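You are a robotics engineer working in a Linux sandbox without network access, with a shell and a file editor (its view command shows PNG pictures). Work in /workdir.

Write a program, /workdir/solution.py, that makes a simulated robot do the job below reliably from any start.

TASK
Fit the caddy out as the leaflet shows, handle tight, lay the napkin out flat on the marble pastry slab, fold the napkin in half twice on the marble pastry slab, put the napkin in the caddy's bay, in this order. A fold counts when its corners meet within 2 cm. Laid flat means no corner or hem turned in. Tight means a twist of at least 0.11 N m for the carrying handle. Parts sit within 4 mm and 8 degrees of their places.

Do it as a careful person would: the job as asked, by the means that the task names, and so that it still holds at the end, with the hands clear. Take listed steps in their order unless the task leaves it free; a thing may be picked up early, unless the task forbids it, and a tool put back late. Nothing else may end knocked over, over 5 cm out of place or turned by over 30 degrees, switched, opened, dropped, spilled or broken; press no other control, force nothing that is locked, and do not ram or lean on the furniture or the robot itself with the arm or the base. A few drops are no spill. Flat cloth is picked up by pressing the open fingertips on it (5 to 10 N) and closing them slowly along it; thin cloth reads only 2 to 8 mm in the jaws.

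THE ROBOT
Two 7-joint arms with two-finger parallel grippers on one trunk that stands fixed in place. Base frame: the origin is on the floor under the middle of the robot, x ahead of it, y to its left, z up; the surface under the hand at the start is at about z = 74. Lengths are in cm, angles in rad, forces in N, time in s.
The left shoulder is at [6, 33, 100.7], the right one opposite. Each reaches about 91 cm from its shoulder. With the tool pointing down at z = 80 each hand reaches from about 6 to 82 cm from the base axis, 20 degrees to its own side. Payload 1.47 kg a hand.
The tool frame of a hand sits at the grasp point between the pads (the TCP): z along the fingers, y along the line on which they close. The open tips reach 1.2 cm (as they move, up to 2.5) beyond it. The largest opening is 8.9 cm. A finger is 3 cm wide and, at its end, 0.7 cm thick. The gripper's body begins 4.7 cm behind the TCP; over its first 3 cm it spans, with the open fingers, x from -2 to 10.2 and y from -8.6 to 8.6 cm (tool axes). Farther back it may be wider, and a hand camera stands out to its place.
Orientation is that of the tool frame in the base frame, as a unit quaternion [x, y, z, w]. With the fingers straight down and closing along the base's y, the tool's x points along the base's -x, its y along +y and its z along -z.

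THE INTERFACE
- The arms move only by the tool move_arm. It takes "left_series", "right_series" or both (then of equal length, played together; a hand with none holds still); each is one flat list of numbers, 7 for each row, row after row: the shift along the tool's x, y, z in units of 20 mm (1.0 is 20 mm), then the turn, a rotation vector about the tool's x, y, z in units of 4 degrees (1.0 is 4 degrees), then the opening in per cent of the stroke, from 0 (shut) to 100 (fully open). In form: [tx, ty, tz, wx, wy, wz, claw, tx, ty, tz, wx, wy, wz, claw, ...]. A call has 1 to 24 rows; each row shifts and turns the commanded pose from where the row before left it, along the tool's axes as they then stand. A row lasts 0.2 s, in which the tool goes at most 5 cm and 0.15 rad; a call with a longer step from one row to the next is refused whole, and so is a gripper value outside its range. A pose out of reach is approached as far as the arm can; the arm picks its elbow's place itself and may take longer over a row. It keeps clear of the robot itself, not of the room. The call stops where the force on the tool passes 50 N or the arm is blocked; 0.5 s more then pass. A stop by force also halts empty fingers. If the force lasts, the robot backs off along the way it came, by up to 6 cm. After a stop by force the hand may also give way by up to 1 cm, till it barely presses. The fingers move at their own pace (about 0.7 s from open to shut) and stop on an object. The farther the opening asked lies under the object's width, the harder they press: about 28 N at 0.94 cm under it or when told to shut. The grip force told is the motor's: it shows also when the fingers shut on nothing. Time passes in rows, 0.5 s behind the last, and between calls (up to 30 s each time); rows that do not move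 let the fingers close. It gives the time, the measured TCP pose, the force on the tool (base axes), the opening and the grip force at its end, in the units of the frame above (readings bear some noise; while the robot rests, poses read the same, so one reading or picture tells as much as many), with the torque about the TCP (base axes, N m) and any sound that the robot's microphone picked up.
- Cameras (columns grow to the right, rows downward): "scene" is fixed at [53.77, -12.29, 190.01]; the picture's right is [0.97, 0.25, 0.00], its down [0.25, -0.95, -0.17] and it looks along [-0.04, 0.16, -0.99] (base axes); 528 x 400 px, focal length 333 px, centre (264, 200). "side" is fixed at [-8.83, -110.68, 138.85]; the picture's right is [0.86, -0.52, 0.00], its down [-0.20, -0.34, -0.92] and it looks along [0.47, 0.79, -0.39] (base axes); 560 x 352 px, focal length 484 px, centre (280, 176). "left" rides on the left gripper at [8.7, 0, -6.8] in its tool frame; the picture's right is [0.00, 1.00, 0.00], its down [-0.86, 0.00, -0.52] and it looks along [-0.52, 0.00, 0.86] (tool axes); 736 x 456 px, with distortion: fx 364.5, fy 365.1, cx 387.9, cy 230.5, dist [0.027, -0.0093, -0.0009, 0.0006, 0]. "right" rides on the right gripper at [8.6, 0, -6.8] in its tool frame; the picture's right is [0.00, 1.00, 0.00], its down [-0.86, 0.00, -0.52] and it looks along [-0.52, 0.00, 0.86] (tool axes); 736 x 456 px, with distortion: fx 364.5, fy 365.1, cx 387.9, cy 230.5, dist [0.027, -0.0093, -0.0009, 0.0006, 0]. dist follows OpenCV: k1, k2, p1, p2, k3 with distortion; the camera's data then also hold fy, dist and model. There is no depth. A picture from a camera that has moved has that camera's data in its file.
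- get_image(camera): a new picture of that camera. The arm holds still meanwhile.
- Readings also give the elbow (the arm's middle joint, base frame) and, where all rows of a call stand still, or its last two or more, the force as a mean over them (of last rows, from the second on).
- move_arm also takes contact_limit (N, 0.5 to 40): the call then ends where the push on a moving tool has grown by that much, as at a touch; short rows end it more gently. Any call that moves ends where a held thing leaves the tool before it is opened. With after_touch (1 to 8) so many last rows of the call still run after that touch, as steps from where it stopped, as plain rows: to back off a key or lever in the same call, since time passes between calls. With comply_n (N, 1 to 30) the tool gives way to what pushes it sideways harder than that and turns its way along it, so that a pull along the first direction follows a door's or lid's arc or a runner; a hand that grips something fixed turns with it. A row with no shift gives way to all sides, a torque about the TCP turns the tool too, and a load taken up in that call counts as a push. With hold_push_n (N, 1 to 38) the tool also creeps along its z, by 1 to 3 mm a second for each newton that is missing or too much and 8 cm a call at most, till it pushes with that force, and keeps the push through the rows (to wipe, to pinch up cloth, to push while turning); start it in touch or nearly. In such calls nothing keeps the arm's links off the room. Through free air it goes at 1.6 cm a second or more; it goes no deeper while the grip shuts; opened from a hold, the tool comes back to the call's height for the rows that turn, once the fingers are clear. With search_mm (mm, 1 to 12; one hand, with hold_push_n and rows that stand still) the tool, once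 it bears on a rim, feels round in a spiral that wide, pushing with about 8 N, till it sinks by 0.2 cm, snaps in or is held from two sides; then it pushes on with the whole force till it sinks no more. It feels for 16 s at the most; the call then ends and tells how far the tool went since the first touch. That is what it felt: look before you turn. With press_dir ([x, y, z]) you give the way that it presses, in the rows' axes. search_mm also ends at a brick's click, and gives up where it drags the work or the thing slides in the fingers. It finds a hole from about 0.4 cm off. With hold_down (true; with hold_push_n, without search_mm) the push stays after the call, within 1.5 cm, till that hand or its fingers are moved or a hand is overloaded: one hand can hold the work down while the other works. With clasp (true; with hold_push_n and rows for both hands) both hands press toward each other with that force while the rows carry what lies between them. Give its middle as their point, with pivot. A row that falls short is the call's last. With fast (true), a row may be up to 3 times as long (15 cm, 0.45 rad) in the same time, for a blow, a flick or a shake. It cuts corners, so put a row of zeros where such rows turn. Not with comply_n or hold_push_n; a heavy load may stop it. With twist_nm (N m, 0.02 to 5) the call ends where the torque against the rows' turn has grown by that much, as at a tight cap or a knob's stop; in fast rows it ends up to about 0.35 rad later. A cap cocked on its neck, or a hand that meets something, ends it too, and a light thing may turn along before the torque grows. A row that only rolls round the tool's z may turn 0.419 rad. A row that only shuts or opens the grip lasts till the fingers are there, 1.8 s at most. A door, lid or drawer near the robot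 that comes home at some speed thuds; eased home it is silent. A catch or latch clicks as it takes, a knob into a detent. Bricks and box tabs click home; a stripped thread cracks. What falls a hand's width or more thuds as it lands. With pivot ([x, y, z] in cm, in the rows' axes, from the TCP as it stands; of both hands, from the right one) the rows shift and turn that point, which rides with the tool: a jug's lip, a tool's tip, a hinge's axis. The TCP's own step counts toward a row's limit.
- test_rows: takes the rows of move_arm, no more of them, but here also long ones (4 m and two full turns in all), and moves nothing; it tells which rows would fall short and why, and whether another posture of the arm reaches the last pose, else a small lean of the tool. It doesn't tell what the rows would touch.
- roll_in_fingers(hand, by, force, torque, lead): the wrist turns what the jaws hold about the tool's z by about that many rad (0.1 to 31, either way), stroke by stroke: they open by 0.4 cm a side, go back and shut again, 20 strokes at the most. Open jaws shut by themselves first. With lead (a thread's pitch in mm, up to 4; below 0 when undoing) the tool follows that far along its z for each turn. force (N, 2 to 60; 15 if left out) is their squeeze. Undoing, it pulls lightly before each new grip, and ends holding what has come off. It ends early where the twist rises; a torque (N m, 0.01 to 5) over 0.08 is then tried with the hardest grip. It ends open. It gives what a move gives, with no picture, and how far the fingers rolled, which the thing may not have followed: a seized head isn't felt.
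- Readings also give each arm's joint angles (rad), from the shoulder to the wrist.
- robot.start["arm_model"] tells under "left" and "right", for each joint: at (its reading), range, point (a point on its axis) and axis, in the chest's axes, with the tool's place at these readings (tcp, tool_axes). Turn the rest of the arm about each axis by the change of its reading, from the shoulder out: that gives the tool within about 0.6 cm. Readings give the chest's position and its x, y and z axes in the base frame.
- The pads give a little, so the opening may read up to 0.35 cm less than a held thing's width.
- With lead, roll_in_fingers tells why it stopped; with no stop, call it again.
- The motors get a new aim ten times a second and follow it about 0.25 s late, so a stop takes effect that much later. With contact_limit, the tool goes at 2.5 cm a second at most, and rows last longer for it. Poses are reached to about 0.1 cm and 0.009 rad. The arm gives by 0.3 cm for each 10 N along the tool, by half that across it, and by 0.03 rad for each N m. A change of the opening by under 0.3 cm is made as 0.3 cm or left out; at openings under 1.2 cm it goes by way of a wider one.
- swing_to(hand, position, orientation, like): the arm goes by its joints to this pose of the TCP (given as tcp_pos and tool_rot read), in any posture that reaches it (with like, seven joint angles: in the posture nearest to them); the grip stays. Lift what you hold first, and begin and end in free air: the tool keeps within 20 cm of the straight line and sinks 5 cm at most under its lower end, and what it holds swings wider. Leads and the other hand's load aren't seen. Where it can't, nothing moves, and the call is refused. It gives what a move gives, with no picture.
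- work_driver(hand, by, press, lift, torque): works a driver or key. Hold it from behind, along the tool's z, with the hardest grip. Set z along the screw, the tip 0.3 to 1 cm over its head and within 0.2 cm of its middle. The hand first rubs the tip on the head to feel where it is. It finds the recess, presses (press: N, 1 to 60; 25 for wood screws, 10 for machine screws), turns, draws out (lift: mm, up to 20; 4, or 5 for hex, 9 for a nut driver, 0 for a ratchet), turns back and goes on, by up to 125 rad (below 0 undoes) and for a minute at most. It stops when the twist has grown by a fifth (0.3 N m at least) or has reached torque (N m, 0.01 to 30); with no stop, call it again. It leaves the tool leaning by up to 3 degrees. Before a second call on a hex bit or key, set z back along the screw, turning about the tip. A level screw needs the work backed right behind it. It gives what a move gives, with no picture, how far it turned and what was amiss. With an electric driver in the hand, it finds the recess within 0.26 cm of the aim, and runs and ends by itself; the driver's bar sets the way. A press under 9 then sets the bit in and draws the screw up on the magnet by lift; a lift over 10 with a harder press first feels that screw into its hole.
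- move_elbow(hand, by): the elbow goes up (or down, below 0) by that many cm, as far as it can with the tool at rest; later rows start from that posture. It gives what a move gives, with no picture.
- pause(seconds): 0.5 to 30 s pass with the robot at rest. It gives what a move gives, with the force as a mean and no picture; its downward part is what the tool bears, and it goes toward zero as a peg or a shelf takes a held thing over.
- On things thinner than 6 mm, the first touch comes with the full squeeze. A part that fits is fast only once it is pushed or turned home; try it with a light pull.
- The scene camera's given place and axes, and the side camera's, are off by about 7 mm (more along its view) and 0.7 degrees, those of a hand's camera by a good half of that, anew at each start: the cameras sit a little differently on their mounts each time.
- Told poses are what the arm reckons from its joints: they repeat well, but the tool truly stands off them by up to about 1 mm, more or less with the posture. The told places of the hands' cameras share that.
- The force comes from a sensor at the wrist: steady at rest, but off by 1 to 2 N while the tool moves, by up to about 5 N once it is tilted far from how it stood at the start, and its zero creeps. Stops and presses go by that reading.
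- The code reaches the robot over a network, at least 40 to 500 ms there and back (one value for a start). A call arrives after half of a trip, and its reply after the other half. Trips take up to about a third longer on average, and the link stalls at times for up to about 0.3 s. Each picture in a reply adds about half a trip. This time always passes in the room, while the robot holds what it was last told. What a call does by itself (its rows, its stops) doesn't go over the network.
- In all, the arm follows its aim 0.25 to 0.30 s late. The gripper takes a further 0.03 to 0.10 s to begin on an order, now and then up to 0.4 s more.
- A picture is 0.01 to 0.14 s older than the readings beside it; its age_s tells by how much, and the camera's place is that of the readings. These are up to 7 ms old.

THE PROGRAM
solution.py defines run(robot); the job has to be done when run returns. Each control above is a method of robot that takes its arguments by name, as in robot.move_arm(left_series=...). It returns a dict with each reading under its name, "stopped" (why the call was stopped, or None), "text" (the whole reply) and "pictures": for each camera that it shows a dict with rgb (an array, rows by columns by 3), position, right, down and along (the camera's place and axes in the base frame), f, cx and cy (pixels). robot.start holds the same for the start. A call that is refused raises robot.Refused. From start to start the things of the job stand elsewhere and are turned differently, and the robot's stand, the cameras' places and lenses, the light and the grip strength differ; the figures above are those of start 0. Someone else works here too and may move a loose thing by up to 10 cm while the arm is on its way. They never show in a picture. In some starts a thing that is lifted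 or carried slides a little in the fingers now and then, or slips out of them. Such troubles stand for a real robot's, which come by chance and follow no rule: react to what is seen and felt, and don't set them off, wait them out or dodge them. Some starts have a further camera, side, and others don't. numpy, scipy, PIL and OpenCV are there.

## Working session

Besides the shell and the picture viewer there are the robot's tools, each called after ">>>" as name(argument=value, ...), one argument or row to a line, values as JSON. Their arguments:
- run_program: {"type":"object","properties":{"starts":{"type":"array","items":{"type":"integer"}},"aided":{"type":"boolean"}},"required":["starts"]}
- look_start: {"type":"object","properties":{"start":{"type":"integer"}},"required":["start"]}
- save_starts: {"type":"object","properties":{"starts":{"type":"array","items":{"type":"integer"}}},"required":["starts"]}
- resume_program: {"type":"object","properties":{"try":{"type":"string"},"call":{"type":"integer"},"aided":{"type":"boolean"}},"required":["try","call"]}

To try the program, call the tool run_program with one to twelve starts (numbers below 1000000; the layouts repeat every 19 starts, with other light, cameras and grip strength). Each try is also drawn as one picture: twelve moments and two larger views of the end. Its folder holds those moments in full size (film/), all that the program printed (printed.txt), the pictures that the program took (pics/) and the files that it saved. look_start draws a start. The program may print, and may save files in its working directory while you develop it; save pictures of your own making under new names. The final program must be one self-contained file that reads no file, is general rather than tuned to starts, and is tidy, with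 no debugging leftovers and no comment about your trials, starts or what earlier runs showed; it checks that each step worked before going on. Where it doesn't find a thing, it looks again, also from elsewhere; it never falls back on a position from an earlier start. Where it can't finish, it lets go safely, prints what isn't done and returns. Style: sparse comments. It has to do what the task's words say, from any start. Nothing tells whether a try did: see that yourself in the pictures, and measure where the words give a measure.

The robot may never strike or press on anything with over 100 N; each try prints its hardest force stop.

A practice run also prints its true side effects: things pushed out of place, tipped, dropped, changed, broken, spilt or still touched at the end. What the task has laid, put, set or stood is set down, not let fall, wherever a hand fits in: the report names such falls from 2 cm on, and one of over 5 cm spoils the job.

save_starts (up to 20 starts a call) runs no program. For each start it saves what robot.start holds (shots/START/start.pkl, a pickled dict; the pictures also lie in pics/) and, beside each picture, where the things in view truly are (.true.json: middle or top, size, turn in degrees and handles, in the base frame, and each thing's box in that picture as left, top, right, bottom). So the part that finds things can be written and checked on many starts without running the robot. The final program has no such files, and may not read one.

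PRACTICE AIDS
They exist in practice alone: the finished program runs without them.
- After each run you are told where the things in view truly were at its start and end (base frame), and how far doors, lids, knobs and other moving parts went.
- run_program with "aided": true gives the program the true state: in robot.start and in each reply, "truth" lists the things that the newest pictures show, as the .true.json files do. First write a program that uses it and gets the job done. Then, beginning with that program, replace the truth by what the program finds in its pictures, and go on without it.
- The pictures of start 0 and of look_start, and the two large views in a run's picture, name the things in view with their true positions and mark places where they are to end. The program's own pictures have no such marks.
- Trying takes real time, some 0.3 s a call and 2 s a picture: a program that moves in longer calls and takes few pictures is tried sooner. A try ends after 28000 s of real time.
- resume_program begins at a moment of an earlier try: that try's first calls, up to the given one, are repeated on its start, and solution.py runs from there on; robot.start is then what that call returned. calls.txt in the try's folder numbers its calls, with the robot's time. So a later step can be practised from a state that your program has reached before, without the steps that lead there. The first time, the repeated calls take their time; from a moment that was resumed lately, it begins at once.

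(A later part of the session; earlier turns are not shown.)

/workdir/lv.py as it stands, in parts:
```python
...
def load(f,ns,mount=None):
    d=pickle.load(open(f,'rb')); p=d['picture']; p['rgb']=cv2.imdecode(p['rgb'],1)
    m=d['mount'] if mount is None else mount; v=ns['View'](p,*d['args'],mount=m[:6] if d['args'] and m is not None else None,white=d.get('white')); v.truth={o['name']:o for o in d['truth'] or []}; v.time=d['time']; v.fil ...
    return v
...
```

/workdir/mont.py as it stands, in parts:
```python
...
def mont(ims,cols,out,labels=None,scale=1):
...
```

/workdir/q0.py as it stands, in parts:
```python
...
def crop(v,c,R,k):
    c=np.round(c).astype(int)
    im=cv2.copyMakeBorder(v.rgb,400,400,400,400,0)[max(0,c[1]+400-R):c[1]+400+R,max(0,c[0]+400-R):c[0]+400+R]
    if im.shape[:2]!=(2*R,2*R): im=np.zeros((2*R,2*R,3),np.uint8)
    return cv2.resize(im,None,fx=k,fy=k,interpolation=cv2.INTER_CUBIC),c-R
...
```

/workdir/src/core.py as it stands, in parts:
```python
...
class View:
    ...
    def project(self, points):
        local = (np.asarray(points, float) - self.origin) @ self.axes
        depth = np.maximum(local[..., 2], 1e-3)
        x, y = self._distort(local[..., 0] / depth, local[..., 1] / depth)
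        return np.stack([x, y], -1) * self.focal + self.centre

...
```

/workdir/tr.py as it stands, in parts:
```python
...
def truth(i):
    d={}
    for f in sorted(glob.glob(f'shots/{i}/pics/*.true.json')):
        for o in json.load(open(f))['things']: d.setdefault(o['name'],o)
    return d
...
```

>>> run_program(
  starts=[22,24,44,32,36,56,45,63],
  aided=true,
)

```text
start 22: the program ran to its end; ended at 322 s after 198 calls; force stops 0; side effects: none; picture: runs/011_start22/film.png
truly, at the start (base frame, cm): table caddy middle [44.6, 7.5, 75.9], turned -173.0 degrees; salt shaker middle [35.9, 26.7, 78.3], turned -89.0 degrees; pepper shaker middle [37.4, 34.9, 78.3], turned -154.0 degrees; toothpick holder middle [43.4, 26.8, 78.1], turned -89.0 degrees; mustard pot middle [46.6, 35.6, 77.1], turned -142.0 degrees; mustard pot lid middle [51.4, 27.4, 76.3], turned -89.0 degrees; carrying handle middle [57.3, 33.7, 81.1], turned -89.0 degrees; napkin middle [66.4, -34.7, 75.9], its own corners [[65.9, -43.1, 74.1], [58.6, -34.5, 74.2], [72.8, -24.7, 74.1], [80.9, -35.9, 74.1]], 26% lying open; marble pastry slab top [54.5, -29.5, 74.0], turned 90.0 degrees; caddy's bay top [44.2, 10.4, 75.6], turned -173.0 degrees; small maple board middle [47.1, 16.4, 74.5], turned -89.0 degrees; handle block middle [57.3, 33.7, 75.8], turned -89.0 degrees
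truly, at the end (base frame, cm): table caddy middle [44.6, 7.5, 75.9], turned -173.0 degrees; salt shaker middle [35.9, 26.7, 78.3], turned -89.0 degrees; pepper shaker middle [37.4, 34.9, 78.3], turned -154.0 degrees; toothpick holder middle [43.4, 26.8, 78.1], turned -89.0 degrees; mustard pot middle [46.6, 35.6, 77.1], turned -142.0 degrees; mustard pot lid middle [51.4, 27.4, 76.3], turned -89.0 degrees; carrying handle middle [36.6, 14.4, 76.7], turned -67.0 degrees; napkin middle [66.4, -34.7, 75.9], its own corners [[65.9, -43.1, 74.1], [58.6, -34.5, 74.2], [72.8, -24.7, 74.1], [80.9, -35.9, 74.1]], 26% lying open; marble pastry slab top [54.5, -29.5, 74.0], turned 90.0 degrees; caddy's bay top [44.2, 10.4, 75.6], turned -173.0 degrees; small maple board middle [47.1, 16.4, 74.5], turned -89.0 degrees; handle block middle [57.1, 33.7, 75.8], turned -89.0 degrees

start 24: the program ran to its end; ended at 287 s after 136 calls; force stops 0; side effects: none; picture: runs/011_start24/film.png
truly, at the start (base frame, cm): table caddy middle [55.6, 19.9, 75.9], turned -91.0 degrees; salt shaker middle [42.5, 36.0, 78.3], turned -90.0 degrees; pepper shaker middle [45.7, 41.5, 78.3], turned 80.0 degrees; toothpick holder middle [50.0, 36.0, 78.1], turned -90.0 degrees; mustard pot middle [57.2, 44.9, 77.1], turned -37.0 degrees; mustard pot lid middle [58.0, 36.5, 76.3], turned -90.0 degrees; carrying handle middle [64.0, 42.7, 81.1], turned -90.0 degrees; napkin middle [74.3, -15.8, 75.9], its own corners [[73.8, -24.7, 74.1], [66.3, -15.7, 74.1], [81.8, -6.1, 74.1], [89.2, -18.3, 74.1]], 30% lying open; marble pastry slab top [59.5, -19.5, 74.0], turned 90.0 degrees; caddy's bay top [52.7, 20.0, 75.6], turned -91.0 degrees; small maple board middle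 [53.5, 25.5, 74.5], turned -90.0 degrees; handle block middle [64.0, 42.7, 75.8], turned -90.0 degrees
truly, at the end (base frame, cm): table caddy middle [55.5, 19.9, 75.9], turned -91.0 degrees; salt shaker middle [67.0, 29.8, 78.9], turned -98.0 degrees; pepper shaker middle [66.9, 25.1, 78.9], turned 72.0 degrees; toothpick holder middle [66.8, 15.9, 78.7], turned 119.0 degrees; mustard pot middle [66.7, 10.5, 77.7], turned -67.0 degrees; mustard pot lid middle [66.7, 10.6, 80.5], turned -111.0 degrees; carrying handle middle [66.8, 20.2, 81.3], turned -106.0 degrees; napkin middle [74.3, -15.8, 75.9], its own corners [[73.8, -24.7, 74.1], [66.3, -15.7, 74.1], [81.8, -6.1, 74.1], [89.2, -18.3, 74.1]], 30% lying open; marble pastry slab top [59.5, -19.5, 74.0], turned 90.0 degrees; caddy's bay top [52.6, 20.0, 75.6], turned -91.0 degrees; small maple board middle [53.5, 25.5, 74.5], turned -90.0 degrees; handle block middle [63.9, 42.7, 75.8], turned -90.0 degrees; caddy leaflet middle [89.8, 21.5, 87.3], turned -83.0 degrees

start 44: the program ran to its end; ended at 428 s after 206 calls; force stops 0; side effects: none; picture: runs/011_start44/film.png
truly, at the start (base frame, cm): table caddy middle [39.5, 20.6, 75.9], turned -86.0 degrees; salt shaker middle [25.7, 38.1, 78.3], turned 51.0 degrees; pepper shaker middle [26.6, 52.4, 75.7], turned -176.0 degrees; toothpick holder middle [34.7, 38.3, 78.1], turned -86.0 degrees; mustard pot middle [38.2, 46.3, 77.1], turned -132.0 degrees; mustard pot lid middle [49.1, 38.1, 76.3], turned 11.0 degrees; carrying handle middle [48.2, 46.0, 81.1], turned -86.0 degrees; napkin middle [59.1, -28.2, 75.9], its own corners [[54.6, -34.2, 74.1], [52.8, -23.2, 74.2], [69.7, -22.3, 74.1], [70.2, -37.3, 74.1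]], 26% lying open; marble pastry slab top [44.5, -19.5, 74.0], turned 90.0 degrees; caddy's bay top [36.6, 20.4, 75.6], turned -86.0 degrees
truly, at the end (base frame, cm): table caddy middle [39.5, 20.6, 75.9], turned -86.0 degrees; salt shaker middle [27.5, 37.7, 76.7], turned 39.0 degrees; pepper shaker middle [26.6, 52.4, 75.7], turned -176.0 degrees; toothpick holder middle [34.7, 38.3, 78.1], turned -86.0 degrees; mustard pot middle [38.2, 46.3, 77.1], turned -132.0 degrees; mustard pot lid middle [49.1, 38.1, 76.3], turned 11.0 degrees; carrying handle middle [50.7, 21.8, 81.3], turned -109.0 degrees; napkin middle [59.1, -28.2, 75.9], its own corners [[54.6, -34.2, 74.1], [52.8, -23.2, 74.2], [69.7, -22.3, 74.1], [70.2, -37.3, 74.1]], 26% lying open; marble pastry slab top [44.5, -19.5, 74.0], turned 90.0 degrees; caddy's bay top [36.6, 20.4, 75.6], turned -86.0 degrees

start 32: the program ran to its end; ended at 315 s after 137 calls; force stops 0; side effects: none; picture: runs/011_start32/film.png
truly, at the start (base frame, cm): table caddy middle [38.2, 18.2, 75.9], turned -92.0 degrees; salt shaker middle [27.1, 38.0, 78.3], turned -102.0 degrees; pepper shaker middle [29.9, 45.7, 78.3], turned -101.0 degrees; toothpick holder middle [34.4, 34.3, 78.1], turned -14.0 degrees; mustard pot middle [42.8, 45.9, 77.1], turned -163.0 degrees; mustard pot lid middle [43.2, 36.6, 76.3], turned -92.0 degrees; carrying handle middle [49.3, 42.6, 81.1], turned -92.0 degrees; napkin middle [59.8, -32.1, 75.9], its own corners [[57.9, -40.1, 74.1], [50.7, -32.3, 74.1], [65.8, -21.3, 74.1], [74.9, -34.1, 74.1]], 28% lying open; marble pastry slab top [44.5, -19.5, 74.0], turned 90.0 degrees; caddy's bay top [35.3, 18.3, 75.6], turned -92.0 degrees; handle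 block middle [49.3, 42.6, 75.8], turned -92.0 degrees; caddy leaflet middle [71.5, 14.4, 87.3], turned -92.0 degrees
truly, at the end (base frame, cm): table caddy middle [37.9, 18.1, 75.9], turned -92.0 degrees; salt shaker middle [49.5, 27.8, 78.9], turned -124.0 degrees; pepper shaker middle [49.3, 23.0, 78.9], turned -86.0 degrees; toothpick holder middle [49.1, 13.8, 78.7], turned -178.0 degrees; mustard pot middle [49.0, 8.4, 77.7], turned 136.0 degrees; mustard pot lid middle [49.0, 8.4, 80.5], turned -129.0 degrees; carrying handle middle [49.3, 18.2, 81.3], turned -115.0 degrees; napkin middle [59.8, -32.1, 75.9], its own corners [[57.9, -40.1, 74.1], [50.7, -32.3, 74.1], [65.8, -21.3, 74.1], [74.9, -34.1, 74.1]], 28% lying open; marble pastry slab top [44.5, -19.5, 74.0], turned 90.0 degrees; caddy's bay top [35.0, 18.2, 75.6], turned -92.0 degrees; small maple board middle [38.4, 25.7, 74.5], turned -92.0 degrees; handle block middle [49.3, 42.6, 75.8], turned -92.0 degrees; caddy leaflet middle [71.5, 14.4, 87.3], turned -92.0 degrees

start 36: the program ran to its end; ended at 307 s after 145 calls; force stops 0; side effects: none; picture: runs/011_start36/film.png
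truly, at the start (base frame, cm): table caddy middle [39.2, 23.1, 75.9], turned -87.0 degrees; salt shaker middle [25.8, 41.8, 78.3], turned 148.0 degrees; pepper shaker middle [26.8, 47.5, 78.3], turned -87.0 degrees; toothpick holder middle [48.7, 41.1, 78.1], turned -33.0 degrees; mustard pot middle [41.5, 50.8, 77.1], turned 110.0 degrees; mustard pot lid middle [34.0, 41.0, 76.3], turned 124.0 degrees; carrying handle middle [48.3, 48.3, 81.1], turned -87.0 degrees; napkin middle [59.1, -23.6, 75.9], its own corners [[55.8, -31.0, 74.1], [51.7, -20.7, 74.2], [68.5, -17.6, 74.1], [69.9, -32.3, 74.1]], 28% lying open; marble pastry slab top [44.5, -14.5, 74.0], turned 90.0 degrees; caddy's bay top [36.3, 22.9, 75.6], turned -87.0 degrees; small maple board middle [38.8, 30.6, 74.5], turned -87.0 degrees; handle block middle [48.3, 48.3, 75.8], turned -87.0 degrees
truly, at the end (base frame, cm): table caddy middle [39.1, 23.2, 75.9], turned -87.0 degrees; salt shaker middle [49.8, 33.9, 78.9], turned 133.0 degrees; pepper shaker middle [50.1, 29.0, 78.9], turned -79.0 degrees; toothpick holder middle [50.7, 19.9, 78.7], turned 132.0 degrees; mustard pot middle [51.0, 14.5, 77.7], turned 57.0 degrees; mustard pot lid middle [51.0, 14.4, 80.5], turned 88.0 degrees; carrying handle middle [50.4, 24.2, 81.3], turned -111.0 degrees; napkin middle [59.1, -23.6, 75.9], its own corners [[55.8, -31.0, 74.1], [51.7, -20.7, 74.2], [68.5, -17.6, 74.1], [69.9, -32.3, 74.1]], 28% lying open; marble pastry slab top [44.5, -14.5, 74.0], turned 90.0 degrees; caddy's bay top [36.3, 23.0, 75.6], turned -87.0 degrees; small maple board middle [38.8, 30.6, 74.5], turned -87.0 degrees; handle block middle [48.3, 48.3, 75.8], turned -87.0 degrees; caddy leaflet middle [74.1, 31.0, 87.3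], turned -104.0 degrees

start 56: the program ran to its end; ended at 360 s after 203 calls; force stops 0; side effects: none; picture: runs/011_start56/film.png
truly, at the start (base frame, cm): table caddy middle [48.5, 18.0, 75.9], turned -90.0 degrees; salt shaker middle [41.3, 44.9, 78.3], turned 54.0 degrees; pepper shaker middle [34.3, 43.6, 78.3], turned -177.0 degrees; toothpick holder middle [45.9, 34.3, 78.1], turned -95.0 degrees; mustard pot middle [64.5, 35.9, 76.8], turned 47.0 degrees; mustard pot lid middle [53.0, 36.5, 76.3], turned -90.0 degrees; carrying handle middle [59.0, 42.7, 81.1], turned -90.0 degrees; napkin middle [64.2, -25.9, 75.9], its own corners [[65.9, -33.6, 74.1], [56.8, -27.7, 74.1], [69.8, -15.8, 74.1], [78.8, -27.0, 74.1]], 29% lying open; marble pastry slab top [54.5, -19.5, 74.0], turned 90.0 degrees; caddy's bay top [45.6, 18.0, 75.6], turned -90.0 degrees; small maple board middle [48.5, 25.5, 74.5], turned -90.0 degrees; handle block middle [59.0, 42.7, 75.8], turned -90.0 degrees
truly, at the end (base frame, cm): table caddy middle [48.5, 18.0, 75.9], turned -90.0 degrees; salt shaker middle [59.8, 28.0, 78.9], turned 14.0 degrees; pepper shaker middle [59.9, 23.1, 78.9], turned -97.0 degrees; toothpick holder middle [59.7, 14.0, 78.7], turned 99.0 degrees; mustard pot middle [59.8, 8.6, 77.7], turned 48.0 degrees; mustard pot lid middle [59.8, 8.5, 80.5], turned -114.0 degrees; carrying handle middle [59.8, 18.4, 81.3], turned -104.0 degrees; napkin middle [64.2, -25.9, 75.9], its own corners [[65.9, -33.6, 74.1], [56.8, -27.7, 74.1], [69.8, -15.8, 74.1], [78.8, -27.0, 74.1]], 29% lying open; marble pastry slab top [54.5, -19.5, 74.0], turned 90.0 degrees; caddy's bay top [45.6, 18.0, 75.6], turned -90.0 degrees; small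 maple board middle [48.5, 25.5, 74.5], turned -90.0 degrees; handle block middle [58.9, 42.7, 75.8], turned -90.0 degrees; caddy leaflet middle [84.9, 26.6, 87.3], turned -105.0 degrees

start 45: the program ran to its end; ended at 275 s after 144 calls; force stops 0; side effects: none; picture: runs/011_start45/film.png
truly, at the start (base frame, cm): table caddy middle [47.2, 14.4, 75.9], turned -84.0 degrees; salt shaker middle [34.3, 31.0, 78.3], turned -84.0 degrees; pepper shaker middle [30.7, 39.8, 78.3], turned -6.0 degrees; toothpick holder middle [41.7, 31.9, 78.1], turned -84.0 degrees; mustard pot middle [39.7, 43.3, 76.8], turned -59.0 degrees; mustard pot lid middle [47.3, 32.2, 76.3], turned 81.0 degrees; carrying handle middle [54.9, 40.1, 81.1], turned -84.0 degrees; napkin middle [62.0, -26.4, 75.8], its own corners [[63.5, -34.2, 74.1], [54.9, -27.7, 74.2], [68.2, -15.9, 74.1], [76.1, -28.1, 74.1]], 28% lying open; marble pastry slab top [49.5, -24.5, 74.0], turned 90.0 degrees; caddy's bay top [44.4, 14.1, 75.6], turned -84.0 degrees; small maple board middle [46.4, 21.8, 74.5], turned -84.0 degrees; handle block middle [54.9, 40.1, 75.8], turned -84.0 degrees; caddy leaflet middle [78.4, 22.1, 87.3], turned -91.0 degrees
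truly, at the end (base frame, cm): table caddy middle [47.3, 14.4, 75.9], turned -83.0 degrees; salt shaker middle [57.3, 25.6, 78.9], turned -91.0 degrees; pepper shaker middle [57.8, 20.9, 78.9], turned -179.0 degrees; toothpick holder middle [59.0, 11.8, 78.7], turned -173.0 degrees; mustard pot middle [59.6, 6.3, 77.7], turned -107.0 degrees; mustard pot lid middle [59.6, 6.2, 80.5], turned 59.0 degrees; carrying handle middle [58.4, 16.1, 81.3], turned -100.0 degrees; napkin middle [62.0, -26.4, 75.8], its own corners [[63.5, -34.2, 74.1], [54.9, -27.7, 74.2], [68.2, -15.9, 74.1], [76.1, -28.1, 74.1]], 28% lying open; marble pastry slab top [49.5, -24.5, 74.0], turned 90.0 degrees; caddy's bay top [44.4, 14.1, 75.6], turned -83.0 degrees; small maple board middle [46.4, 21.8, 74.5], turned -84.0 degrees; handle block middle [54.9, 40.1, 75.8], turned -84.0 degrees; caddy leaflet middle [78.4, 22.1, 87.3], turned -91.0 degrees

start 63: the program ran to its end; ended at 386 s after 193 calls; force stops 0; side effects: none; picture: runs/011_start63/film.png
truly, at the start (base frame, cm): table caddy middle [39.5, 20.6, 75.9], turned -86.0 degrees; salt shaker middle [25.7, 38.1, 78.3], turned 51.0 degrees; pepper shaker middle [26.6, 52.4, 75.7], turned -176.0 degrees; toothpick holder middle [34.7, 38.3, 78.1], turned -86.0 degrees; mustard pot middle [38.2, 46.3, 77.1], turned -132.0 degrees; mustard pot lid middle [49.1, 38.1, 76.3], turned 11.0 degrees; carrying handle middle [48.2, 46.0, 81.1], turned -86.0 degrees; napkin middle [59.1, -28.2, 75.9], its own corners [[54.6, -34.2, 74.1], [52.8, -23.2, 74.2], [69.7, -22.3, 74.1], [70.2, -37.3, 74.1]], 26% lying open; marble pastry slab top [44.5, -19.5, 74.0], turned 90.0 degrees; caddy's bay top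 [36.6, 20.4, 75.6], turned -86.0 degrees
truly, at the end (base frame, cm): table caddy middle [39.5, 20.6, 75.9], turned -86.0 degrees; pepper shaker middle [26.6, 52.4, 75.7], turned -176.0 degrees; mustard pot middle [38.2, 46.3, 77.1], turned -132.0 degrees; mustard pot lid middle [49.1, 38.1, 76.3], turned 11.0 degrees; carrying handle middle [47.4, 19.3, 77.3], turned 175.0 degrees; napkin middle [59.1, -28.2, 75.9], its own corners [[54.6, -34.2, 74.1], [52.8, -23.2, 74.2], [69.7, -22.3, 74.1], [70.2, -37.3, 74.1]], 26% lying open; marble pastry slab top [44.5, -19.5, 74.0], turned 90.0 degrees; caddy's bay top [36.6, 20.4, 75.6], turned -86.0 degrees; small maple board middle [39.0, 28.0, 74.5], turned -86.0 degrees; caddy leaflet middle [70.1, 19.2, 87.3], turned -93.0 degrees; handle block middle [48.1, 46.0, 75.8], turned -86.0 degrees
```

```bash
cd /workdir; for s in 22 44 63; do echo "== $s"; grep -v '^  File\|^    \|found 12\|survey' runs/011_start$s/log.txt | cut -c1-200 | head -34; done
```

```text
== 22
[47/59] caddy [0.8, 0.96] [[44.54, 7.58], 186.83] {'centre': [44.6, 7.5, 75.9], 'yaw': -173.0, 'tilt': 0, 'foot_top_z': [75.0, 76.8]}
[61/80]  grasp 7.15 [57.33, 33.78, 86.32] [[0.0, -0.0, 0.0], -0.35] 4.4
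[68/88] close 13 handle [-0.05, 0.01, 0.01] [-0.0, 0.0, 1.0] 0.75 0.75 ERR [[-0.02, 0.1, 0.05], 0]
[73/93]  shut 2.56 [-0.34, 0.11, 0.25] [-0.02, 0.01, -0.01]
[73/93]  setting 7.2 [46.43, -3.55, 86.51] [[-0.0, -0.01, 0.0], -1.14]
[78/102] held 14 handle [-0.34, 0.05, -0.01] 0.26 0.28 ERR [[-0.28, 0.34, 1.2], 1] 2.52
[78/102]  SLID [-0.06, -0.01, 1.35] 0.4 0.38 ERR [[-0.11, 0.1, -0.15], 1]
[78/102] HALT the handle lies askew in the fingers
[96/126] caddy [0.86, 0.96] [[44.54, 7.52], 186.9] {'centre': [44.6, 7.5, 75.9], 'yaw': -173.0, 'tilt': 0, 'foot_top_z': [75.0, 76.8]}
[109/145] studied 19 handle [57.17, 33.77, 75.86] [-0.0, 0.0, 1.0] 0.95 0.84 ERR [[-0.03, 0.07, 0.06], 0]
[109/146]  grasp 7.2 [57.17, 33.77, 86.32] [[0.0, -0.0, 0.0], 0.0] 4.4
[115/152] close 20 handle [-0.03, -0.01, 0.01] [-0.0, 0.0, 1.0] 0.93 0.84 ERR [[-0.06, 0.07, 0.05], 0]
[120/156]  shut 2.56 [-0.27, 0.14, 0.08] [-0.06, -0.0, 0.02]
[120/156]  setting 7.23 [46.41, -3.59, 86.54] [[0.0, -0.0, 0.0], -0.79]
[123/160]   ! stopped in row 11 (left hand): the held thing left the tool; the commanded pose is now the measured one
[123/160] HALT stopped in row 11 (left hand): the held thing left the tool; the commanded pose is now the measured one
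[133/172] caddy [0.83, 0.96] [[44.54, 7.51], 186.89] {'centre': [44.6, 7.5, 75.9], 'yaw': -173.0, 'tilt': 0, 'foot_top_z': [75.0, 76.8]}
[145/188] studied 25 handle [34.78, 13.5, 76.3] [0.41, -0.24, 0.88] 0.38 0.48 ERR [[0.36, -2.19, 4.26], 86]
[160/205] found 28 handle [34.04, 18.48, 76.41] [0.0, 0.0, 1.0] 0.27 0.42 ERR [[-2.56, 4.08, 5.01], 86]
[160/206] found 28 handle [31.78, 10.11, 75.05] [-0.07, 1.0, 0.0] 0.5 0.56 ERR [[-5.21, 0.99, -1.65], 86]
[175/226] studied 31 handle [35.66, 0.74, 74.18] [0.0, -0.0, 1.0] 0.12 0.46 ERR [[-0.94, -13.66, 2.78], 86]
[189/245] found 34 handle [33.08, 12.77, 74.32] [-0.0, 0.0, 1.0] 0.42 0.45 ERR [[-3.52, -1.63, 2.92], 86]
[189/246] found 34 handle [29.35, 17.18, 74.47] [0.46, -0.25, 0.85] 0.51 0.53 ERR [[-4.83, 1.47, 2.3], 86]
[203/265] studied 37 handle [32.89, 4.12, 75.59] [0.36, -0.24, 0.9] 0.26 0.5 ERR [[-1.77, -11.56, 3.65], 86]
[217/282] found 40 handle [32.97, 21.68, 74.52] [0.0, 0.0, 1.0] 0.41 0.53 ERR [[-3.63, 7.28, 3.12], 86]
[217/282] found 40 handle [32.97, 21.68, 74.52] [0.0, 0.0, 1.0] 0.41 0.53 ERR [[-3.63, 7.28, 3.12], 86]
[232/299] studied 43 handle [33.61, 17.82, 73.83] [-0.0, -0.0, 1.0] 0.22 0.43 ERR [[-2.99, 3.42, 2.43], 86]
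[248/315] found 46 handle [75.4, 1.03, 74.83] [-0.0, 0.0, 1.0] 0.19 0.5 ERR [[38.8, -13.37, 3.43], 86]
[248/316] found 46 handle [76.57, -2.38, 75.66] [-0.14, 0.39, 0.91] 0.39 0.62 ERR [[39.2, -14.71, 3.78], 86]
[262/332] studied 49 handle [58.07, 1.99, 75.48] [0.4, -0.3, 0.87] 0.28 0.45 ERR [[23.59, -13.97, 3.38], 86]
[278/350] found 52 handle [49.0, 16.68, 74.79] [-0.0, -0.0, 1.0] 0.15 0.45 ERR [[12.4, 2.28, 3.39], 86]
[278/350] found 52 handle [31.15, 23.42, 74.86] [0.09, -0.48, 0.87] 0.38 0.52 ERR [[-4.95, 6.49, 2.79], 86]
[294/367] studied 55 handle [39.44, 15.18, 75.39] [-0.91, 0.41, -0.0] 0.32 0.49 ERR [[-1.99, 2.96, -1.32], 86]
[308/381] found 58 handle [37.82, -5.66, 74.97] [-0.0, 0.0, 1.0] 0.28 0.4 ERR [[1.22, -20.06, 3.57], 86]
== 44
[52/74] caddy [0.89, 0.97] [[39.52, 20.46], -85.87] {'centre': [39.5, 20.6, 75.9], 'yaw': -86.0, 'tilt': 0, 'foot_top_z': [75.0, 76.8]}
[82/115] studied 15 pepper shaker [27.18, 49.19, 75.61] [-0.09, 1.0, 0.0] 0.71 0.51 ERR [[0.27, 0.07, -0.08], 90]
[98/137] studied 18 toothpick holder [34.88, 38.17, 75.13] [-0.0, -0.0, 1.0] 0.69 0.59 ERR [[0.18, -0.13, 0.13], 0]
[98/137]  grasp 6.93 [48.42, 45.93, 86.28] [[0.0, -0.0, 0.0], 0.17] 4.4
[104/144] close 19 handle [-0.11, -0.01, 0.01] [-0.0, 0.0, 1.0] 0.94 0.85 ERR [[0.1, -0.08, 0.01], 0]
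[110/150]  shut 2.56 [0.15, -0.04, -0.24] [0.01, -0.02, -0.04]
[110/150]  setting 4.01 [50.75, 21.82, 86.44] [[-0.0, -0.0, 0.0], -0.35]
[113/158] held 20 handle [-0.06, 0.04, 0.03] 0.62 0.5 ERR [[0.0, -0.12, -0.01], 0] 2.56
[113/158]  caddy [0.02, -0.1] 0.09 0.93
[118/164]  lowered [-0.06, -0.06, 0.28] [0.5, 0.2, 0.0]
[180/245] roll [50.73, 21.8, 86.46] 3.84 None 18.33
[202/275]   ! stopped: the twist at the wrist rose to the torque asked for
[202/275] roll [50.76, 21.82, 86.52] 3.84 the twist at the wrist rose to the torque asked for 0.18
[206/283]  caddy [0.07, 0.1] 0.18 0.95
[206/283] seated 21 handle [0.01, -0.07, -0.01] 0.01 0.89 0.55 ERR [[0.05, -0.03, -0.01], 0] GOAL [[0.07, 0.03, 0.0], 0]
[206/283]  grasp 2.01 [25.88, 38.04, 80.45] [[0.0, -0.0, 0.0], 0.35] 5.2
[211/289] close 22 salt shaker [-0.03, 0.04, 0.02] [-0.0, 0.0, 1.0] 0.93 0.84 ERR [[0.15, -0.02, 0.02], 0]
[217/296]  shut 3.36 [-0.04, 0.33, 0.01] [0.06, -0.02, 0.06]
[217/296]  setting 1.66 [50.06, 31.27, 81.1] [[0.0, -0.0, 0.0], -0.44]
[218/300]   ! stopped in row 6 (left hand): the held thing left the tool; the commanded pose is now the measured one
[218/300] HALT stopped in row 6 (left hand): the held thing left the tool; the commanded pose is now the measured one
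[229/314] caddy [0.94, 0.94] [[39.55, 20.39], -85.62] {'centre': [39.5, 20.6, 75.9], 'yaw': -86.0, 'tilt': 0, 'foot_top_z': [75.0, 76.8]}
[242/329] studied 27 salt shaker [24.97, 41.55, 76.59] [0.56, -0.83, 0.0] 0.27 0.53 ERR [[-0.67, 1.12, -0.1], 90]
[257/347] found 30 salt shaker [29.75, 38.41, 75.33] [-0.0, 0.0, 1.0] 0.23 0.42 ERR [[2.25, 0.71, 1.93], 90]
[257/348] found 30 salt shaker [26.44, 37.39, 73.68] [0.54, -0.11, 0.84] 0.43 0.63 ERR [[0.71, -0.67, -0.26], 90]
[272/365] studied 33 salt shaker [28.4, 35.59, 74.38] [-0.16, 0.62, 0.77] 0.34 0.59 ERR [[0.39, -0.08, 0.23], 90]
[287/383] found 36 salt shaker [29.38, 36.57, 75.15] [0.0, 0.0, 1.0] 0.25 0.46 ERR [[1.88, -1.13, 1.75], 90]
[287/384] found 36 salt shaker [26.54, 38.36, 74.37] [0.47, -0.36, 0.81] 0.4 0.61 ERR [[0.58, -0.52, 0.33], 90]
[302/400] studied 39 salt shaker [28.45, 35.62, 74.44] [-0.15, 0.6, 0.78] 0.33 0.59 ERR [[0.46, -0.09, 0.32], 90]
[316/417] found 42 salt shaker [28.25, 38.59, 72.9] [-0.0, 0.0, 1.0] 0.25 0.43 ERR [[0.75, 0.89, -0.5], 90]
[316/418] found 42 salt shaker [26.1, 40.15, 76.6] [0.6, -0.8, 0.01] 0.69 0.7 ERR [[0.59, -0.18, -0.08], 90]
[332/435] studied 45 salt shaker [28.33, 35.67, 74.3] [-0.13, 0.6, 0.79] 0.32 0.58 ERR [[0.38, -0.05, 0.2], 90]
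[346/450] found 48 salt shaker [31.29, 38.58, 75.39] [0.0, 0.0, 1.0] 0.31 0.43 ERR [[3.79, 0.88, 1.99], 90]
[346/451] found 48 salt shaker [25.88, 37.6, 74.31] [0.65, -0.17, 0.74] 0.41 0.6 ERR [[0.52, -0.66, 0.06], 90]
== 63
[55/65] caddy [0.63, 0.98] [[39.57, 20.59], -85.96] {'centre': [39.5, 20.6, 75.9], 'yaw': -86.0, 'tilt': 0, 'foot_top_z': [75.0, 76.8]}
[87/107] studied 15 pepper shaker [26.87, 49.35, 75.58] [-0.07, 1.0, -0.0] 0.76 0.5 ERR [[0.03, 0.24, -0.12], 90]
[87/107]  grasp 6.9 [48.3, 46.11, 86.3] [[0.0, -0.0, 0.0], 0.0] 4.4
[95/116] close 16 handle [0.03, -0.08, 0.0] [-0.0, 0.0, 1.0] 0.93 0.82 ERR [[0.12, 0.02, 0.02], 0]
[100/122]  shut 2.59 [0.1, 0.26, -0.12] [-0.01, -0.01, 0.01]
[100/122]  setting 6.09 [50.79, 21.94, 86.51] [[-0.01, -0.0, 0.0], -0.53]
[105/130] held 17 handle [0.01, 0.04, 0.01] 0.6 0.6 ERR [[0.15, -0.04, 0.02], 1] 2.59
[105/130]  caddy [-0.03, -0.02] -0.2 0.85
[109/134]  lowered [0.02, 0.05, 0.79] [0.1, 0.3, -0.1]
[111/137]  pressed {} [0.19, -0.04, 0.79] [-0.57, 0.06, 5.33]
[128/166]  pressed {'search_mm': 3} [0.23, -0.16, 0.58] [0.31, -0.39, 5.31]
[148/188]   ! stopped: the grip shut on nothing
[148/188] roll [50.48, 21.93, 86.73] 0.0 the grip shut on nothing 2.44
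[150/190]   ! stopped: the jaws are shut, and hold nothing
[150/190] roll [50.48, 21.93, 86.73] 0.0 the jaws are shut, and hold nothing 0.0
[153/192]   ! stopped: the jaws are shut, and hold nothing
[153/192] roll [50.48, 21.93, 86.73] 0.0 the jaws are shut, and hold nothing 0.0
[158/198]  caddy [-0.17, 0.2] 0.05 0.9
[158/198] seated 18 handle [0.09, 0.15, -0.04] 0.02 0.3 0.16 ERR [[3.56, 2.69, 3.98], 95] GOAL [[3.44, 2.64, 4.02], 95]
[158/198] HALT the handle does not sit in its place
[170/212] caddy [0.87, 0.96] [[39.66, 20.62], -86.07] {'centre': [39.5, 20.6, 75.9], 'yaw': -86.0, 'tilt': 0, 'foot_top_z': [75.0, 76.8]}
[183/231] studied 23 handle [58.63, 5.46, 77.12] [0.08, 0.5, 0.86] 0.36 0.52 ERR [[11.66, -11.17, 4.38], 95]
[199/251] found 26 handle [62.37, 15.0, 73.89] [0.0, 0.0, 1.0] 0.3 0.55 ERR [[14.97, -4.3, 1.89], 95]
[199/252] found 26 handle [26.45, 22.28, 76.24] [-0.07, 1.0, 0.0] 0.5 0.59 ERR [[-21.33, 8.27, -1.06], 95]
[216/273] studied 29 handle [35.3, 32.56, 76.62] [-0.99, -0.12, -0.0] 0.48 0.54 ERR [[-17.37, 12.61, -0.7], 95]
[232/290] found 32 handle [50.36, 15.46, 74.18] [0.0, 0.0, 1.0] 0.27 0.44 ERR [[2.96, -3.84, 2.18], 95]
[232/291] found 32 handle [65.68, 13.35, 74.0] [-0.43, 0.27, 0.86] 0.54 0.66 ERR [[15.99, -4.51, 1.26], 95]
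[249/310] studied 35 handle [44.68, 9.01, 76.48] [0.99, 0.1, -0.0] 0.36 0.55 ERR [[2.55, -9.75, -0.83], 95]
[266/326] found 38 handle [48.61, 40.23, 74.85] [0.0, 0.0, 1.0] 0.3 0.45 ERR [[1.21, 20.93, 2.85], 95]
[266/326] found 38 handle [26.23, 22.35, 76.19] [-0.06, 1.0, -0.0] 0.52 0.59 ERR [[-21.51, 8.34, -1.12], 95]
[284/346] studied 41 handle [25.08, 22.16, 75.78] [0.05, 1.0, 0.0] 0.42 0.49 ERR [[-22.06, 8.16, -1.51], 95]
[302/364] found 44 handle [44.35, 18.64, 75.2] [0.0, 0.0, 1.0] 0.38 0.5 ERR [[-3.05, -0.66, 3.2], 95]
[302/365] found 44 handle [44.05, 9.21, 76.45] [1.0, 0.08, -0.01] 0.46 0.57 ERR [[1.93, -9.65, -0.91], 95]
[318/382] studied 47 handle [49.98, 18.24, 75.74] [0.4, -0.92, 0.0] 0.26 0.5 ERR [[4.68, -5.92, -1.55], 95]
```

```bash
cd /workdir && cat > s1.py <<'E'
from q0 import *
ims=[]
for s,n,ks in ((22,'carrying handle',(14,23,24,25)),(44,'salt shaker',(25,26,27,39)),(63,'carrying handle',(17,21,22,23))):
    for k in ks:
        v=load(f'runs/011_start{s}/view_{k:03d}_left.pkl',ns); o=v.truth.get(n); print(s,k,o)
        im,off=crop(v,v.project(o['centre']) if o else (368,228),110,2); ims.append(im[...,::-1])
mont(ims,4,'/tmp/a.png')
E
python3 s1.py; grep -n "start 22\|left the tool\|sound" runs/011_start22/calls.txt | head; sed -n '60,64p' runs/011_start22/calls.txt | cut -c1-300
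```

```text
22 14 {'name': 'carrying handle', 'centre': [46.6, -3.7, 84.3], 'size': [2.6, 2.6, 10.6], 'yaw': -140.0, 'tilt': 1, 'foot_top_z': [79.0, 89.6]}
22 23 {'name': 'carrying handle', 'centre': [36.6, 14.4, 76.7], 'size': [2.6, 2.6, 10.6], 'yaw': -67.0, 'tilt': 86, 'foot_top_z': [74.5, 78.8]}
22 24 {'name': 'carrying handle', 'centre': [36.6, 14.4, 76.7], 'size': [2.6, 2.6, 10.6], 'yaw': -67.0, 'tilt': 86, 'foot_top_z': [74.5, 78.8]}
22 25 {'name': 'carrying handle', 'centre': [36.6, 14.4, 76.7], 'size': [2.6, 2.6, 10.6], 'yaw': -67.0, 'tilt': 86, 'foot_top_z': [74.5, 78.8]}
44 25 {'name': 'salt shaker', 'centre': [27.5, 37.7, 76.7], 'size': [3.4, 3.4, 6.6], 'yaw': 39.0, 'tilt': 90, 'foot_top_z': [75.0, 78.4]}
44 26 {'name': 'salt shaker', 'centre': [27.5, 37.7, 76.7], 'size': [3.4, 3.4, 6.6], 'yaw': 39.0, 'tilt': 90, 'foot_top_z': [75.0, 78.4]}
44 27 {'name': 'salt shaker', 'centre': [27.5, 37.7, 76.7], 'size': [3.4, 3.4, 6.6], 'yaw': 39.0, 'tilt': 90, 'foot_top_z': [75.0, 78.4]}
44 39 {'name': 'salt shaker', 'centre': [27.5, 37.7, 76.7], 'size': [3.4, 3.4, 6.6], 'yaw': 39.0, 'tilt': 90, 'foot_top_z': [75.0, 78.4]}
63 17 {'name': 'carrying handle', 'centre': [50.7, 21.9, 85.2], 'size': [2.6, 2.6, 10.6], 'yaw': -116.0, 'tilt': 1, 'foot_top_z': [79.9, 90.5]}
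63 21 {'name': 'carrying handle', 'centre': [47.4, 19.3, 77.3], 'size': [2.6, 2.6, 10.6], 'yaw': 175.0, 'tilt': 95, 'foot_top_z': [75.6, 79.0]}
63 22 {'name': 'carrying handle', 'centre': [47.4, 19.3, 77.3], 'size': [2.6, 2.6, 10.6], 'yaw': 175.0, 'tilt': 95, 'foot_top_z': [75.6, 79.0]}
63 23 {'name': 'carrying handle', 'centre': [47.4, 19.3, 77.3], 'size': [2.6, 2.6, 10.6], 'yaw': 175.0, 'tilt': 95, 'foot_top_z': [75.6, 79.0]}
60 101.0 s get_image
61 103.5 s move_arm
62 104.8 s pause
63 105.0 s get_image
64 107.5 s move_arm
```

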